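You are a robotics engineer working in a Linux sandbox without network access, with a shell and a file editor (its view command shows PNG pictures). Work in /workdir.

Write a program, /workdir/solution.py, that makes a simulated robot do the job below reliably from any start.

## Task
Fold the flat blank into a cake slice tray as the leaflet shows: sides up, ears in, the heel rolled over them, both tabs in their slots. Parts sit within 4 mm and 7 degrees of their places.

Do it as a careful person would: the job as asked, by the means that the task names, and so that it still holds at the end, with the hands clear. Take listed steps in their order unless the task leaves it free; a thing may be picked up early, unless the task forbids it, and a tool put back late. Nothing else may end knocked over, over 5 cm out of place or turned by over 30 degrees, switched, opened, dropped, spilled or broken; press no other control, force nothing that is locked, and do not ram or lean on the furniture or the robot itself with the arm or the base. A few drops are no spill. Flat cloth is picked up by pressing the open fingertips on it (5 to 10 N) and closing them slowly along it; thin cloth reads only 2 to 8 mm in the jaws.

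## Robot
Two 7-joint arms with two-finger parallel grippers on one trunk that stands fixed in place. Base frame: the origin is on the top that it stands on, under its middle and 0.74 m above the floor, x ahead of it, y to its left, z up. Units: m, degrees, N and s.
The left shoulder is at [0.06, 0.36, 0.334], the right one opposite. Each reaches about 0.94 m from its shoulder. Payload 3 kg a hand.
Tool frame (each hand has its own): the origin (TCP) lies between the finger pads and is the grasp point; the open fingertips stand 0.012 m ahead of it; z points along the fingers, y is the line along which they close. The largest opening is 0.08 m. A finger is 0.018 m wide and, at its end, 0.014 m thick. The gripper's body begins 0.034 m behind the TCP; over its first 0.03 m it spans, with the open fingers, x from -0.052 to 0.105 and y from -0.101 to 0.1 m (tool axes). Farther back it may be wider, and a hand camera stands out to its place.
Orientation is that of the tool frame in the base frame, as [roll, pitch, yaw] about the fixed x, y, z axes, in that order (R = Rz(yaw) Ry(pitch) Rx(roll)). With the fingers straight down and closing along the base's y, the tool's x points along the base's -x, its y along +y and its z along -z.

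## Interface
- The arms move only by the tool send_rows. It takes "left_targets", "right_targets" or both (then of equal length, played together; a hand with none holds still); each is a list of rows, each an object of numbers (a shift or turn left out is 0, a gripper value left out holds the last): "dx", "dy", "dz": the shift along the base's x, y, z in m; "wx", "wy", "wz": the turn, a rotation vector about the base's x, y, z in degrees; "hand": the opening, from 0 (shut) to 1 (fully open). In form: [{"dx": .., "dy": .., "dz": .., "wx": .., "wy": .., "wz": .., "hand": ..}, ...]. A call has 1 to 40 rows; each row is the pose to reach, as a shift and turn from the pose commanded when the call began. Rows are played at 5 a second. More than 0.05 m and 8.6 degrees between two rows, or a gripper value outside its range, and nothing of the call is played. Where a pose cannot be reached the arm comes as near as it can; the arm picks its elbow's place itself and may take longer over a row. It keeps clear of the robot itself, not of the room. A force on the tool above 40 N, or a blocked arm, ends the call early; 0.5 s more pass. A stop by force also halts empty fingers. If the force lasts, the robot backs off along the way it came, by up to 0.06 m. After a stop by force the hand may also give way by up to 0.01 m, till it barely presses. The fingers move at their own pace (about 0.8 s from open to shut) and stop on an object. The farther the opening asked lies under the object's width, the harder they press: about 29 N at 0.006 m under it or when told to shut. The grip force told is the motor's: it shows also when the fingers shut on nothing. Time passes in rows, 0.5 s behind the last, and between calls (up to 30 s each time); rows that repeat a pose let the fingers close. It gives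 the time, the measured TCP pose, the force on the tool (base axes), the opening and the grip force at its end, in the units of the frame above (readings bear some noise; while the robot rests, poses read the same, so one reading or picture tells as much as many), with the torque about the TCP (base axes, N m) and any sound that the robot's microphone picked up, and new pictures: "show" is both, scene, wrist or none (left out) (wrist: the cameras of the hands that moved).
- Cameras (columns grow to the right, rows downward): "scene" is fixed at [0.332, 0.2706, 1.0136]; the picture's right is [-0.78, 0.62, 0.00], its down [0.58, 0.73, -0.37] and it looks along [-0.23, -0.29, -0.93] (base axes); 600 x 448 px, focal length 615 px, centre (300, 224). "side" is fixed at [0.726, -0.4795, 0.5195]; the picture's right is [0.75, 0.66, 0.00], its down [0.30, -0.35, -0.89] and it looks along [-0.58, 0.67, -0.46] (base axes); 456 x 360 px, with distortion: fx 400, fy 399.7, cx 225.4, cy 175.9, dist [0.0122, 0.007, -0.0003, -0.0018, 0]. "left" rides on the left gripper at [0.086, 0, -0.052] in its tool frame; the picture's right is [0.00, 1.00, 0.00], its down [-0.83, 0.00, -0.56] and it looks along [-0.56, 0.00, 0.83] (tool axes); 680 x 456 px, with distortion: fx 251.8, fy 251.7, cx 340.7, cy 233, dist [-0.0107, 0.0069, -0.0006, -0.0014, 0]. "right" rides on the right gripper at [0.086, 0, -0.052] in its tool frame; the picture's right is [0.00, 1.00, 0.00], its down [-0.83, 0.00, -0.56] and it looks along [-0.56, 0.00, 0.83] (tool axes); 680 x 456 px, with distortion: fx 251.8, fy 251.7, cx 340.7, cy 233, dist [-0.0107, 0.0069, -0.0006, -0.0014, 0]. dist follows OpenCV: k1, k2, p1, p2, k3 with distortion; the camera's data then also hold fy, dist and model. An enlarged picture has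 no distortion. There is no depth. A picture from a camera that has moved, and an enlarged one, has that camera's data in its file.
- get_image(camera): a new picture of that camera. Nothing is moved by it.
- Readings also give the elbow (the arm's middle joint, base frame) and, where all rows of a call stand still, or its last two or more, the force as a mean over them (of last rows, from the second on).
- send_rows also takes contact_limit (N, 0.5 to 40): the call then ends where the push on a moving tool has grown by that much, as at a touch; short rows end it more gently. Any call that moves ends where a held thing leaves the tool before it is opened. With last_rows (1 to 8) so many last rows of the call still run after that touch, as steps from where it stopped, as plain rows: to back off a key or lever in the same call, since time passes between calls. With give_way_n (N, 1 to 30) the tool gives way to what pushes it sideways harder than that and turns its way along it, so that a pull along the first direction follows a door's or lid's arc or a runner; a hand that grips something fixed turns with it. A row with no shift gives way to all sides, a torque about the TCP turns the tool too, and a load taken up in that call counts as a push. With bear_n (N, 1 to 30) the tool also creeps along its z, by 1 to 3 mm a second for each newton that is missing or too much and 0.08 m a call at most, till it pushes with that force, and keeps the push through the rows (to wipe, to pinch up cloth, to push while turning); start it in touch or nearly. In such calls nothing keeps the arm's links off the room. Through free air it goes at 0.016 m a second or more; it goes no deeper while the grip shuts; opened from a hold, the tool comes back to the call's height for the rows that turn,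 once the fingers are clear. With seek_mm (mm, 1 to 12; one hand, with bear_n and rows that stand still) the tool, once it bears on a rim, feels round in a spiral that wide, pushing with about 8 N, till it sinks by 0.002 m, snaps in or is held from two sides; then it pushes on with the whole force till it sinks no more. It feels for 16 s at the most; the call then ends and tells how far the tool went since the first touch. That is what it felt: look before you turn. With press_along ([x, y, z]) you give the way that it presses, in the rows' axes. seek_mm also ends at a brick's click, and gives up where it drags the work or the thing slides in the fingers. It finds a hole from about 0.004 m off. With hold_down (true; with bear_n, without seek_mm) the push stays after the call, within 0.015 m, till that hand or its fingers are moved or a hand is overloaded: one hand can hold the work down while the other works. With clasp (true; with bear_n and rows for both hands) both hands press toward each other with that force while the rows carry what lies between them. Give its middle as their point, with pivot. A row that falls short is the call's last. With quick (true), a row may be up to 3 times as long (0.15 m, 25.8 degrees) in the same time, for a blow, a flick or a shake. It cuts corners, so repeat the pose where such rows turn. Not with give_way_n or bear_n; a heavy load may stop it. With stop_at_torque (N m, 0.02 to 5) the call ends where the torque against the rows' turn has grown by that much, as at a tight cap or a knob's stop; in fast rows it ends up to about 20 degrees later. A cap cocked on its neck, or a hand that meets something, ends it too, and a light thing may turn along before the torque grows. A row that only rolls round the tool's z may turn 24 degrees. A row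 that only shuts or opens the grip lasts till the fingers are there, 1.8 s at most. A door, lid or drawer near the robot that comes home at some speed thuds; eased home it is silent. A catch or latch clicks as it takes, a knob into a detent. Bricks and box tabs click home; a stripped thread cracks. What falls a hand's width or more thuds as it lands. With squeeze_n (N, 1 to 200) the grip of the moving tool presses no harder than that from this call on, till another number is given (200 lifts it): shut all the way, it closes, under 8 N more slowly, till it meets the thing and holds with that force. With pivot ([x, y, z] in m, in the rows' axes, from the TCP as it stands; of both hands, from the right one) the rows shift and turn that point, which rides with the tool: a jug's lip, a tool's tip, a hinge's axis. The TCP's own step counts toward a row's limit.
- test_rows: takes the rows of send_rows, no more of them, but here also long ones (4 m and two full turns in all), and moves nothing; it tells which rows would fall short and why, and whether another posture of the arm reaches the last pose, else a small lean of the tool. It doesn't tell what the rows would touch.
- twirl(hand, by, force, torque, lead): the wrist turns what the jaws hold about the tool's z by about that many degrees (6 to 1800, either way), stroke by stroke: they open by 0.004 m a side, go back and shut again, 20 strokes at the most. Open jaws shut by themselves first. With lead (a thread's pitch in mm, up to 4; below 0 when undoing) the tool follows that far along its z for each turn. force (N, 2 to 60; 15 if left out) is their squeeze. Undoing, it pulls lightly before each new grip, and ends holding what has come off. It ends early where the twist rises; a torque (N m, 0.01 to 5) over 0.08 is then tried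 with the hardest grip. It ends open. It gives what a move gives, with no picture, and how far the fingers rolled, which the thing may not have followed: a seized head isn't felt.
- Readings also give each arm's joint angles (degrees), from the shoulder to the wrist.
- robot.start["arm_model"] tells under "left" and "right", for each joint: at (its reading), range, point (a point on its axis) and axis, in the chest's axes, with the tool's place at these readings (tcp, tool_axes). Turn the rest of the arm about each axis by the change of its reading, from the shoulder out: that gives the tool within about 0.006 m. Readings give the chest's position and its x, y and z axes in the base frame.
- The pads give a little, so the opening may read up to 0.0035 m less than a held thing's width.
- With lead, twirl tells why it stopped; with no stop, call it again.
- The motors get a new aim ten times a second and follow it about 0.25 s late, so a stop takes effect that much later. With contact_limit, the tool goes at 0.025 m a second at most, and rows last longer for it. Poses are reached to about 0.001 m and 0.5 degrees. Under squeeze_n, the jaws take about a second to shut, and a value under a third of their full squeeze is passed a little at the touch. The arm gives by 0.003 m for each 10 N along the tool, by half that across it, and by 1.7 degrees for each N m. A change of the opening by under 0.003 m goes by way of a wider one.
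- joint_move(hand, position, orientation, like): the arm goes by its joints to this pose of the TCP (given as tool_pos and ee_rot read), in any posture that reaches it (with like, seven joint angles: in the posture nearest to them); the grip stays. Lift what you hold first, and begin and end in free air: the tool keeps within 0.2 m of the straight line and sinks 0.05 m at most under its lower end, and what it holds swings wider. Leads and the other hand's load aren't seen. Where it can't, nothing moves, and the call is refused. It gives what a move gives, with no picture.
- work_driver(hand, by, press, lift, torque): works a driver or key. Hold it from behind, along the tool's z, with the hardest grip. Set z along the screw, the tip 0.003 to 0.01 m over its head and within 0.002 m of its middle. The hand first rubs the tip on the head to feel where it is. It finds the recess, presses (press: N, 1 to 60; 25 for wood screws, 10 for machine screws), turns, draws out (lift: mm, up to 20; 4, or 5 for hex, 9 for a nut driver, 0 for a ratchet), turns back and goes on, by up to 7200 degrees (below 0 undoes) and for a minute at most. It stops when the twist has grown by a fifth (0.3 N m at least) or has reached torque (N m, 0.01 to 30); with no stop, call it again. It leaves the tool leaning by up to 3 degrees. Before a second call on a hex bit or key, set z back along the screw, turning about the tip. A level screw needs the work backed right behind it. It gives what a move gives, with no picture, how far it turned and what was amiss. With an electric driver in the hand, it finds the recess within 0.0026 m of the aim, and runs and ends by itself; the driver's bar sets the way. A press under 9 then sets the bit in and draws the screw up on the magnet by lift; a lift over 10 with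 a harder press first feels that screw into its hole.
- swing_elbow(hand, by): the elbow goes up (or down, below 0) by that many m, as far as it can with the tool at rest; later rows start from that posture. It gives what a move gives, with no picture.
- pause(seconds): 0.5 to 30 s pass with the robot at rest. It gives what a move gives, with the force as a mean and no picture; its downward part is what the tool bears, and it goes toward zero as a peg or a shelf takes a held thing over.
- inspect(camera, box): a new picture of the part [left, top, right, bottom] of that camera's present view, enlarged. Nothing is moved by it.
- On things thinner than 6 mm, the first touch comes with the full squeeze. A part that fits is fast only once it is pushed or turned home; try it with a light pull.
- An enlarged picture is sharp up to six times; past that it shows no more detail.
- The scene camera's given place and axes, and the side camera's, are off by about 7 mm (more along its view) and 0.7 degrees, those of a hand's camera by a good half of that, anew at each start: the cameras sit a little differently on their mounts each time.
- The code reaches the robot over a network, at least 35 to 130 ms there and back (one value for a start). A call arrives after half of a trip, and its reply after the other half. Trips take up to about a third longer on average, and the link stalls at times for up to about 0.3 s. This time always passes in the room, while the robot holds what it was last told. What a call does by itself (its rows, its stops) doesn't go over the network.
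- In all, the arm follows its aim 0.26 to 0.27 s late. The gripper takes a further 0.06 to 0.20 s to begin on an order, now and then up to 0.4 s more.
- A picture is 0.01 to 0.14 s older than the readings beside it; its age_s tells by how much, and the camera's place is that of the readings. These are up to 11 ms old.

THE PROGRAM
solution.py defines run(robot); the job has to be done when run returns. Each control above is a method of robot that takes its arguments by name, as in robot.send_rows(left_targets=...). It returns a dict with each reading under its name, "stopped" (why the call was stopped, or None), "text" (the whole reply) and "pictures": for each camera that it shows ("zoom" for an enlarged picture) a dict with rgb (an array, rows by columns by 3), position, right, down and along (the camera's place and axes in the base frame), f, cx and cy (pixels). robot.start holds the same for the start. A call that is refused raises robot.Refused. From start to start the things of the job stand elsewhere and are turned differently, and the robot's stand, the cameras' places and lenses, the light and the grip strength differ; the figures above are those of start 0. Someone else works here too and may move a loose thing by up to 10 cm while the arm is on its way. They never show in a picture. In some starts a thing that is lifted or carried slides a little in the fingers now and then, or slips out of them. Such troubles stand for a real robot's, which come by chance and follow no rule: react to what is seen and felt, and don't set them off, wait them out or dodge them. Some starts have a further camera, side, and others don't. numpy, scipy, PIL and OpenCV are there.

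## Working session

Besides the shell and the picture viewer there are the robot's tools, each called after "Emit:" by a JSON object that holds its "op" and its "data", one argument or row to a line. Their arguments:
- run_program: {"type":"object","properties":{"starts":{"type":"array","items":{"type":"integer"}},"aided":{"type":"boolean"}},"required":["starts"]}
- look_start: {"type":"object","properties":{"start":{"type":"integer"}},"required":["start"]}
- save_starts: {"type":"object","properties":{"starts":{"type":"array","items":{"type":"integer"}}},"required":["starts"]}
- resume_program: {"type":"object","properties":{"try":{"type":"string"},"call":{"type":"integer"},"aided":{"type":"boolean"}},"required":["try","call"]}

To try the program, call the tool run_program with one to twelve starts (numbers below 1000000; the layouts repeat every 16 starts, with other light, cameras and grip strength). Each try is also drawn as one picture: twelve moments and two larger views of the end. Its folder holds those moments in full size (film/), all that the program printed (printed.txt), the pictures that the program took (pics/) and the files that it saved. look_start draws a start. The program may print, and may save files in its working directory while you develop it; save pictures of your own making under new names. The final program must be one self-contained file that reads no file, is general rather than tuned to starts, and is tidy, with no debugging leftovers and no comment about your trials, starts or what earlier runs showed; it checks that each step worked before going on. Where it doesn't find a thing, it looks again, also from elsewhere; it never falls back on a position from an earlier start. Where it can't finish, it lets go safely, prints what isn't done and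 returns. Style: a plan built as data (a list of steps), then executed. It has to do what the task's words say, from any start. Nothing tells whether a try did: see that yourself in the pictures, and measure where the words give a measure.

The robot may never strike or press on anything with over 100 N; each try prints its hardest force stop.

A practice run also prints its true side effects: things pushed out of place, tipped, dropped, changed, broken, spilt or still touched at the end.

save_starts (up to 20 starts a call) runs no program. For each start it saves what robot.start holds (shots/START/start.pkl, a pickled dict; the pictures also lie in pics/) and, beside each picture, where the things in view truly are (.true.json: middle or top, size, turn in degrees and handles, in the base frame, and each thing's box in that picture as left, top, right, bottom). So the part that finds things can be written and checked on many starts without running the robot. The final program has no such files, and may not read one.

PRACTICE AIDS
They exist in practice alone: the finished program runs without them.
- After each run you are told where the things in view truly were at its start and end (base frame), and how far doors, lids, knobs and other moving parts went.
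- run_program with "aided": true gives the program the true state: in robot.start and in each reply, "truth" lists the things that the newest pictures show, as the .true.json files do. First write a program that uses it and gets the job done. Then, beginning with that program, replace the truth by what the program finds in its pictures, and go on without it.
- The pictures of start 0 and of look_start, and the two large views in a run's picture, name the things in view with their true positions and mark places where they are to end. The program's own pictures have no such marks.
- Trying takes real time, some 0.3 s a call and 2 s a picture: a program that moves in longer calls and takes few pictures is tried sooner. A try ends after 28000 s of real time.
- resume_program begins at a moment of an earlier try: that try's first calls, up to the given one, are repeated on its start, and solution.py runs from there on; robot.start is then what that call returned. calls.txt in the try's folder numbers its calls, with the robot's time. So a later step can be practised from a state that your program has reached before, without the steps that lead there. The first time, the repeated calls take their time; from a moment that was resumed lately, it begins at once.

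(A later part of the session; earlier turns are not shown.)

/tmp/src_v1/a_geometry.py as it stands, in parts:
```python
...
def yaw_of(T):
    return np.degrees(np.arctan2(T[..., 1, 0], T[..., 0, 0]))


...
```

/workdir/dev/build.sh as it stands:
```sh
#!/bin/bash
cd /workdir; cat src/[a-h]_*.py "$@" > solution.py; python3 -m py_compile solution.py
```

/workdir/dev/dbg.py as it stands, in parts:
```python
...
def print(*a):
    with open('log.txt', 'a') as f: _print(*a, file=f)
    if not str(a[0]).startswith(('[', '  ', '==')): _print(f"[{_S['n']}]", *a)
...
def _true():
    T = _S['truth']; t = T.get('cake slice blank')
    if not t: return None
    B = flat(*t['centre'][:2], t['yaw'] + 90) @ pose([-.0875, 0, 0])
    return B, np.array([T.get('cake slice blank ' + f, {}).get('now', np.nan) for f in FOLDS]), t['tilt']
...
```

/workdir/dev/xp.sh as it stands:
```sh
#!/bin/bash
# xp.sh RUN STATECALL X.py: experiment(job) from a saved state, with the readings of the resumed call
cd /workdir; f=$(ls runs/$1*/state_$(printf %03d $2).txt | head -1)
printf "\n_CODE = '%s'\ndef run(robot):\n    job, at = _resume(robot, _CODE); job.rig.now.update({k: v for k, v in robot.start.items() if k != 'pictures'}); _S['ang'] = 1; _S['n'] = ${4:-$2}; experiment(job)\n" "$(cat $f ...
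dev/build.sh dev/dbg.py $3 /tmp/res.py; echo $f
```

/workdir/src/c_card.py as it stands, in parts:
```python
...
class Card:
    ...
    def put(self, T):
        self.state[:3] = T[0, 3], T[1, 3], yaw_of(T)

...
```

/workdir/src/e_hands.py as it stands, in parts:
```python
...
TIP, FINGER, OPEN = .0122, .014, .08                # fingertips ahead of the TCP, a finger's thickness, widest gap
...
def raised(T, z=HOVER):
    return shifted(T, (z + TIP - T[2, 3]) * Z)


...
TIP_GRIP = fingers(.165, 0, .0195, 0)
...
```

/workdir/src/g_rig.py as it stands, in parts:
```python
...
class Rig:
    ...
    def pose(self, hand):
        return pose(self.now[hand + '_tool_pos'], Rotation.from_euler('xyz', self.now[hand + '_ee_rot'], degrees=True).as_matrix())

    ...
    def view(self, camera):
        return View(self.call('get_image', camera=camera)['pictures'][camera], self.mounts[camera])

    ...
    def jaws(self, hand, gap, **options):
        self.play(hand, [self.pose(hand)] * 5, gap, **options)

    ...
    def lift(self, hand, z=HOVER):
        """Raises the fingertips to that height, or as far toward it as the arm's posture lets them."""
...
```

View /workdir/view/b.png

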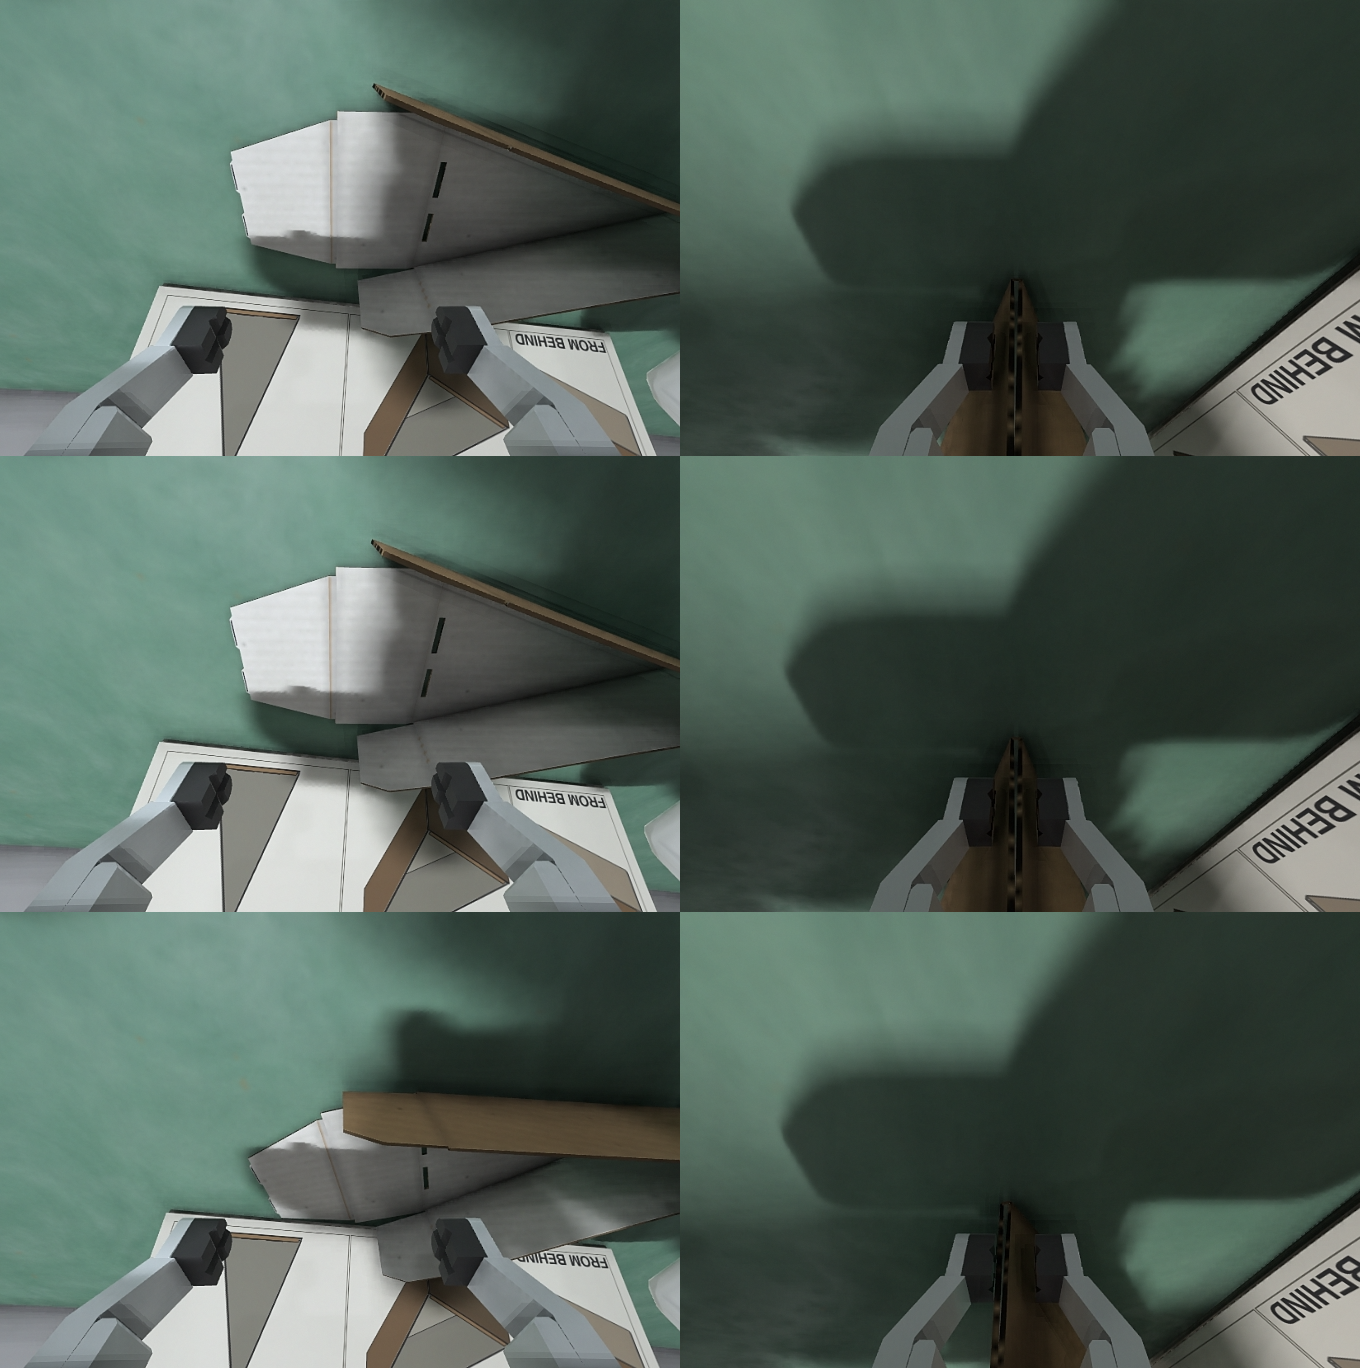

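```bash
cd /workdir; grep -v "^  \[" runs/056_start5/printed.txt | cut -c1-210 | sed -n 6,32p; sed -n '/== .* turn the left ear/,/\[150\] fit/p' runs/056_start5/printed.txt | grep "^  \[" | cut -c1-200; python3 dev/m.py 056_start5 3 640 -9:
```

```text
[7] find_card [ 0.148 -0.075 92.667] score 0.75
[27] fit 0.1425 -0.0744 91.8 moved [1.109 5.004] -0.9 folds [0 0 0 0 0 0 0] agree 6.14 [ 4 636 1952 684 716 696 60 1396] stray 0.00 doubt 0.2 0.1 0.1 | err 0.0 -0.8 -0.2 true [0 0 0 0 0 0 0]
   mounts {'scene': [-1.74, 0.14, 0.15, -0.03, -0.3, 0.01], 'right': [-6.03, 1.44, 4.17, 0.09, 0.07, -0.37], 'left': [0.09, -1.07, -2.38, 0.17, -0.51, -0.24], 'side': [1.63, -1.96, 2.49, 0.11, 0.24, -0.25]}
[27] fit 0.1426 -0.0744 91.8 moved [ 0.01 -0.002] 0.0 folds [0 0 0 0 0 0 0] agree 5.02 [ 0 480 1664 616 640 560 36 1028] stray 0.00 doubt 0.1 0.1 0.0 | err 0.0 -0.8 -0.2 true [0 0 0 0 0 0 0]
[27] leaflet [ 0.317 -0.105] -13 score 0.97
== [27] fold the left side up t 62
[27] setup L of 1: None t 62
[27] setup L of 30133: ease 20 merit 13 [0.279 0.243] -130 tip right 90 way 1 [[39, 11, 27, 148, -12, 23, 45], [41, 16, -28, 157, -142, -11, -63]] t 105
[27] leg left u -0.004 f 0 steps 16 to [0.208 0.09 ] 160 q [2, 48, 75, 136, -59, 60, 32]
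[32] fit 0.1422 -0.0745 92.1 moved [-0.073 0.371] 0.3 folds [0 0 0 0 0 0 0] agree 0.57 [ 0 12 24 112 116 120 8 180] stray 0.00 doubt 0.2 0.3 0.2 | err -0.0 0.0 0.1 true [0 0 0 0 0 0 0]
[40] fit 0.2082 0.0866 160.1 moved [-1.138 3.53 ] -0.0 folds [0 0 0 0 0 0 0] agree 0.58 [ 0 20 24 116 132 96 8 180] stray 0.00 doubt 0.3 0.2 0.2 | err -1.1 0.3 0.1 true [0 0 0 0 0 0 0]
[40] leg right u -0.018 f 180 steps 15 to [0.279 0.243] -130 q [58, 13, 12, 142, -28, 28, -66]
[46] fit 0.2067 0.0877 160.1 moved [ 1.805 -0.556] 0.0 folds [0 0 0 0 0 0 0] agree 0.77 [ 0 204 160 144 132 12 8 108] stray 0.00 doubt 0.2 0.2 0.1 | err 0.7 -0.2 0.1 true [0 0 0 0 0 0 0]
[54] fit 0.2823 0.2423 -131.0 moved [-0.521 1.611] -0.9 folds [0 0 0 0 0 0 0] agree 0.68 [ 0 200 104 152 116 0 8 96] stray 0.00 doubt 0.2 0.2 0.1 | err 0.6 0.4 1.0 true [0 0 0 0 0 0 0]
[54] setup L of 1: ease 20 merit 12 [0.282 0.242] -131 tip right 90 way 1 [[39, 11, 27, 148, -12, 23, 46], [14, 16, 21, 155, 147, -11, 26]] t 203
[62] fit 0.2823 0.2425 -131.2 moved [-0.12 -0.134] -0.2 folds [0 0 0 0 0 0 0] agree 1.11 [ 0 288 84 148 208 152 4 224] stray 0.00 doubt 0.2 0.2 0.1 | err 0.5 -0.0 0.8 true [0 0 0 0 0 0 0]
[70] fit 0.2821 0.2421 -131.1 moved [0.437 0.121] 0.1 folds [0 0 0 0 0 0 0] agree 0.70 [ 0 232 20 64 124 144 0 112] stray 0.00 doubt 0.2 0.2 0.1 | err 0.3 0.9 0.9 true [0 0 0 0 0 0 0]
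[85] fit 0.2824 0.2429 -131.4 moved [-0.831 -0.3 ] -0.3 folds [22 0 0 0 0 0 0] agree 0.60 [ 0 144 32 80 176 44 0 120] stray 0.00 doubt 0.2 0.2 0.1 | err -0.6 0.2 0.6 true [22 0 0 0 0 0 0]
[92] fit 0.2806 0.2421 -132.2 moved [ 1.748 -0.816] -0.8 folds [55 0 0 0 0 0 0] agree 0.89 [ 0 96 272 28 244 80 0 168] stray 0.00 doubt 0.2 0.2 0.1 | err 1.2 -1.8 -0.2 true [57 0 0 0 0 0 0]
== [92] fold the right side up t 284
[92] setup R of 1: ease 20 merit 13 [0.281 0.242] -132 tip right 90 way 3 [[60, 21, 24, 132, -17, 30, 32], [3, 20, 32, 150, 137, -16, 33]] t 284
[98] fit 0.2811 0.2441 -131.9 moved [-1.776 -0.956] 0.3 folds [55 0 0 0 0 0 0] agree 1.00 [ 0 120 296 156 80 168 4 180] stray 0.01 doubt 0.2 0.2 0.1 | err -0.6 -2.3 0.1 true [57 0 0 0 0 0 0]
[105] fit 0.2813 0.2435 -132.2 moved [0.35 0.538] -0.3 folds [56 0 0 0 0 0 0] agree 0.77 [ 0 104 304 68 76 40 4 172] stray 0.00 doubt 0.2 0.2 0.1 | err -0.2 -2.3 -0.2 true [57 0 0 0 0 0 0]
[116] fit 0.2813 0.2433 -131.9 moved [0.068 0.15 ] 0.3 folds [57 23 0 0 0 0 0] agree 0.55 [ 0 56 128 80 40 80 4 164] stray 0.00 doubt 0.3 0.2 0.1 | err -0.9 -2.3 0.1 true [57 23 0 0 0 0 0]
[123] fit 0.2813 0.2428 -131.4 moved [0.39 0.335] 0.5 folds [57 55 0 0 0 0 0] agree 0.74 [ 0 120 156 100 68 108 12 180] stray 0.01 doubt 0.2 0.2 0.1 | err 0.2 -0.6 0.6 true [57 57 0 0 0 0 0]
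== [123] turn the left ear in t 355
[123] setup ears of 1: None t 355
  [124] send l n3 p -23.7 19.2 90.9 F -1.0 -0.6 0.1 g 80.0/0
  [125] join l n0 p -81.0 114.7 103.0 F -0.4 -0.6 -0.9 g 80.0/0 q [-15, 7, 47, 152, 117, -6, 8] dq 4
  [126] join l n0 p -47.9 169.1 133.0 F 0.3 0.3 -0.1 g 80.0/0 q [-12, -1, 43, 155, 78, 15, 4] dq 4
  [127] join l n0 p -87.4 190.3 302.8 F 0.4 0.3 -0.7 g 80.0/0 q [-4, -20, 20, 145, 39, 50, 2] dq 0
  [128] join l n0 p -166.7 11.5 457.4 F -0.2 0.6 -0.2 g 80.0/0 q [0, -40, 0, 135, 0, 84, 0] dq 0
  [129] join r n0 p 204.8 0.4 89.6 F 0.6 0.7 -0.2 g 0.0/28 q [50, 12, 27, 145, -14, 24, 41] dq 1
  [131] send r n4 p 206.1 -0.6 18.3 F -0.6 -0.7 -0.8 g 79.9/0
  [132] send r n6 p 163.2 0.6 20.5 F 0.6 -0.0 -0.7 g 79.9/0
  [133] send r n5 p 163.2 0.5 20.2 F 0.7 -0.2 -0.4 g 17.0/10
  [134] send r n31 p 2.5 75.8 20.3 F -0.4 -0.6 0.2 g 16.9/10
  [135] send r n40 p 171.6 69.1 20.0 F 0.5 -1.1 0.4 g 16.3/7
  [136] send r n5 p 182.2 49.7 20.1 F -0.8 0.2 1.4 g 15.9/7
  [137] send r n5 p 162.7 0.1 19.7 F -0.3 0.1 0.7 g 80.2/0
  [138] send r n3 p 161.0 0.3 89.6 F 0.5 -0.3 0.1 g 80.2/0
  [139] join r n0 p 148.7 -15.2 150.7 F -0.3 0.4 -0.6 g 80.2/0 q [16, 38, 50, 106, -43, 55, -143] dq 0
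  [140] join r n0 p 99.7 -129.0 261.0 F 0.6 0.9 0.0 g 80.2/0 q [15, 13, 41, 114, -30, 62, -124] dq 0
  [141] join r n0 p -52.5 -240.0 433.8 F -0.8 0.8 0.2 g 80.2/0 q [11, -26, 26, 128, -10, 72, -91] dq 1
  [142] join r n0 p -259.1 -374.5 457.9 F 1.5 -0.7 -0.4 g 80.2/0 q [0, -40, 0, 135, 0, 85, 0] dq 0
  [143] join l n0 p 234.1 8.5 232.9 F -0.4 -0.3 -0.1 g 80.0/0 q [-1, -18, 18, 149, 0, 57, -58] dq 1
  [144] join l n0 p 216.4 3.3 156.7 F 0.3 0.3 0.5 g 80.0/0 q [-3, -9, 22, 154, 0, 42, -81] dq 1
  [145] join l n0 p 204.9 0.1 90.2 F 0.4 0.3 -0.5 g 80.0/0 q [-1, 1, 20, 161, 0, 18, -111] dq 7
  [146] join r n0 p -132.3 -289.0 370.1 F -0.7 0.5 0.4 g 80.2/0 q [17, -26, 2, 136, 7, 77, 12] dq 1
  [147] join r n0 p -39.2 -141.8 221.6 F 0.4 1.5 0.0 g 80.2/0 q [55, -8, -12, 143, 9, 50, 55] dq 1
  [148] join r n0 p -60.7 0.1 89.9 F 0.3 0.8 0.2 g 80.2/0 q [90, 9, -23, 150, 9, 22, 99] dq 5
  [155] join l n0 p 205.0 -0.3 90.2 F -0.2 0.2 0.1 g 80.0/0 q [0, 4, 21, 157, -4, 19, -116] dq 0
  [157] send l n4 p 206.7 0.7 19.5 F 0.0 -0.3 1.1 g 80.0/0
  [158] send l n6 p 164.5 -0.3 19.8 F -0.4 -0.3 -0.3 g 80.0/0
  [159] send l n5 p 164.4 -0.6 19.4 F -0.7 0.3 0.3 g 16.7/10
  [160] send l n2 p 168.6 -8.4 19.4 F 0.4 0.6 0.2 g 16.7/11
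  [161] send l n5 p 164.3 -0.4 19.3 F 0.0 0.0 0.5 g 80.0/0
  [162] send l n3 p 162.5 -1.2 91.3 F 0.1 -0.1 -0.8 g 80.0/0
  [163] join l n0 p 205.0 0.3 89.7 F 0.1 0.7 -0.2 g 80.0/0 q [-2, 5, 23, 156, -6, 20, -114] dq 5
  [164] join r n0 p -60.1 0.0 89.8 F -0.3 -0.2 -0.5 g 80.2/0 q [114, 12, -44, 149, 22, 24, 102] dq 1
/workdir/runs/056_start5 ['176_right.png', '177_left.png', '178_scene.png', '179_side.png', '180_left.png', '181_right.png', '183_left.png', '193_right.png', '194_left.png']
```

View /workdir/view/a.png

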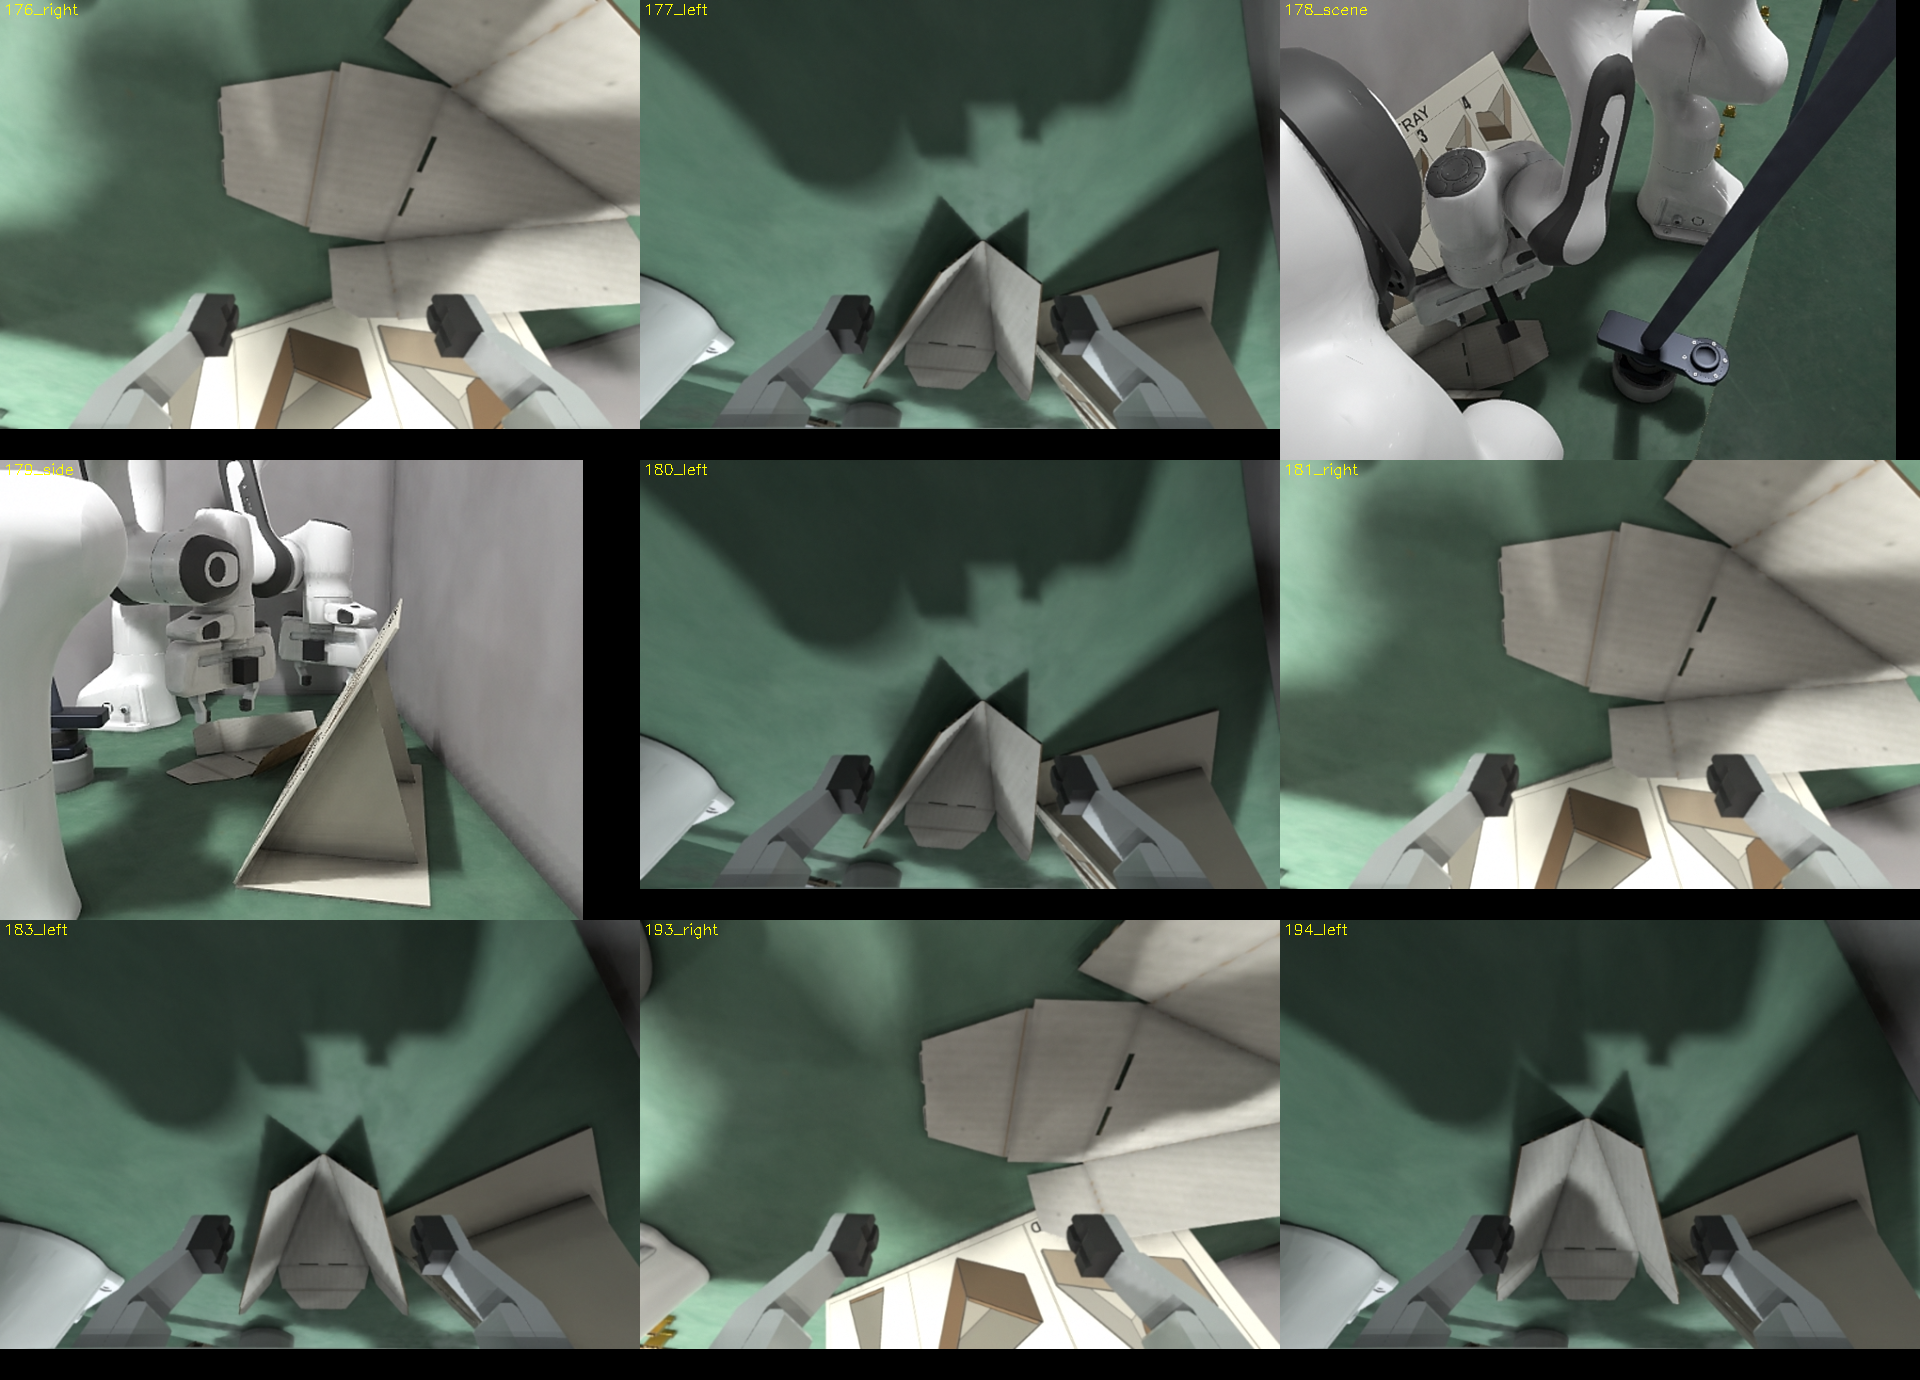

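```bash
cd /workdir; cat >> dev/dbg.py <<'E'
def where(job, tag='', cam=None):
    job.rig.view(cam or 'scene'); B, f, tilt = _true(); E = np.linalg.inv(job.card.frame) @ B
    print(f'where {tag}: heel', (E[:2, 3] * 1000).round(1), 'tip', ((E @ [.175, 0, 0, 1])[:2] * 1000 - [175, 0]).round(1), f'yaw {yaw_of(E):.0f}', np.nan_to_num(f, nan=-99).round(), 'tilt', tilt)
E
cat > /tmp/x.py <<'E'
def experiment(job):
    rig = job.rig; job.gripping = 'left'
    job.card.put(raised(rig.pose('left'), .0195) @ np.linalg.inv(TIP_GRIP))
    where(job, 'held', 'right')
    rig.jaws('left', OPEN, squeeze_n=200); where(job, 'open', 'right')
    rig.lift('left'); where(job, 'lifted', 'right')
E
dev/xp.sh 056_start5 154 /tmp/x.py 160
```

```text
runs/056_start5/state_154.txt
```

Emit:
{"op": "resume_program", "data": {
  "try": "056_start5",
  "call": 160,
  "aided": true
}}

```text
start 5: the program ran to its end; ended at 335 s after 5 calls; force stops 0; side effects: slice right side is still touched; slice left side is still touched; picture: runs/057_start5/film.png
truly, at the start (base frame, m): cake slice blank middle [0.139, 0.013, 0.001], turned 2.0 degrees; leaflet middle [0.41, -0.126, 0.133], turned -103.0 degrees; cake slice blank right ear middle [0.232, -0.082, 0.001], turned to -0.0 degrees (shut 107.0, open 0.0); cake slice blank right side middle [0.196, 0.025, 0.001], turned to -0.0 degrees (shut 90.0, open 0.0)
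truly, at the end (base frame, m): cake slice blank middle [0.347, 0.139, 0.045], turned -50.0 degrees; cake slice blank right side middle [0.376, 0.105, 0.071], turned to 56.8 degrees (shut 90.0, open 0.0); cake slice blank left side middle [0.319, 0.174, 0.071], turned to 57.3 degrees (shut 90.0, open 0.0); cake slice blank heel wall middle [0.259, 0.066, 0.02], turned to 0.4 degrees (shut 90.0, open 0.0); cake slice blank wall top middle [0.234, 0.045, 0.014], turned to 0.0 degrees (shut 90.0, open 0.0); cake slice blank right ear middle [0.316, 0.012, 0.047], turned to 0.3 degrees (shut 107.0, open 0.0); cake slice blank inner wall middle [0.212, 0.027, 0.008], turned to 0.3 degrees (shut 90.0, open 0.0); cake slice blank left ear middle [0.217, 0.132, 0.047], turned to 0.3 degrees (shut 107.0, open 0.0); leaflet middle [0.41, -0.126, 0.133], turned -103.0 degrees
truly, parts that move: cake slice blank right ear turns from 107 (shut) to 0 (open) degrees: -0 at the start, -0 to 0.3 on the way, 0.3 at the end; cake slice blank right side turns from 90 (shut) to 0 (open) degrees: -0 at the start, -0 to 115.7 on the way, 56.8 at the end; cake slice blank heel wall turns from 90 (shut) to 0 (open) degrees: -0 at the start, -0 to 0.4 on the way, 0.4 at the end; cake slice blank wall top turns from 90 (shut) to 0 (open) degrees: -0 at the start, -0.2 to 0.2 on the way, 0 at the end; cake slice blank inner wall turns from 90 (shut) to 0 (open) degrees: -0 at the start, -0 to 0.3 on the way, 0.3 at the end; cake slice blank left side turns from 90 (shut) to 0 (open) degrees: -0 at the start, -0 to 116.7 on the way, 57.3 at the end; cake slice blank left ear turns from 107 (shut) to 0 (open) degrees: -0 at the start, -0 to 0.3 on the way, 0.3 at the end
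[161] where held: heel [1.  2.6] tip [ 1.  -0.5] yaw -1 [90. 91.  0.  0.  0.  0.  0.] tilt 0
[163] where open: heel [-4.   2.8] tip [-4.  -0.2] yaw -1 [57. 57.  0.  0.  0.  0.  0.] tilt 0
[165] where lifted: heel [4.5 0.6] tip [4.5 0.6] yaw 0 [57. 57.  0.  0.  0.  0.  0.] tilt 12
```

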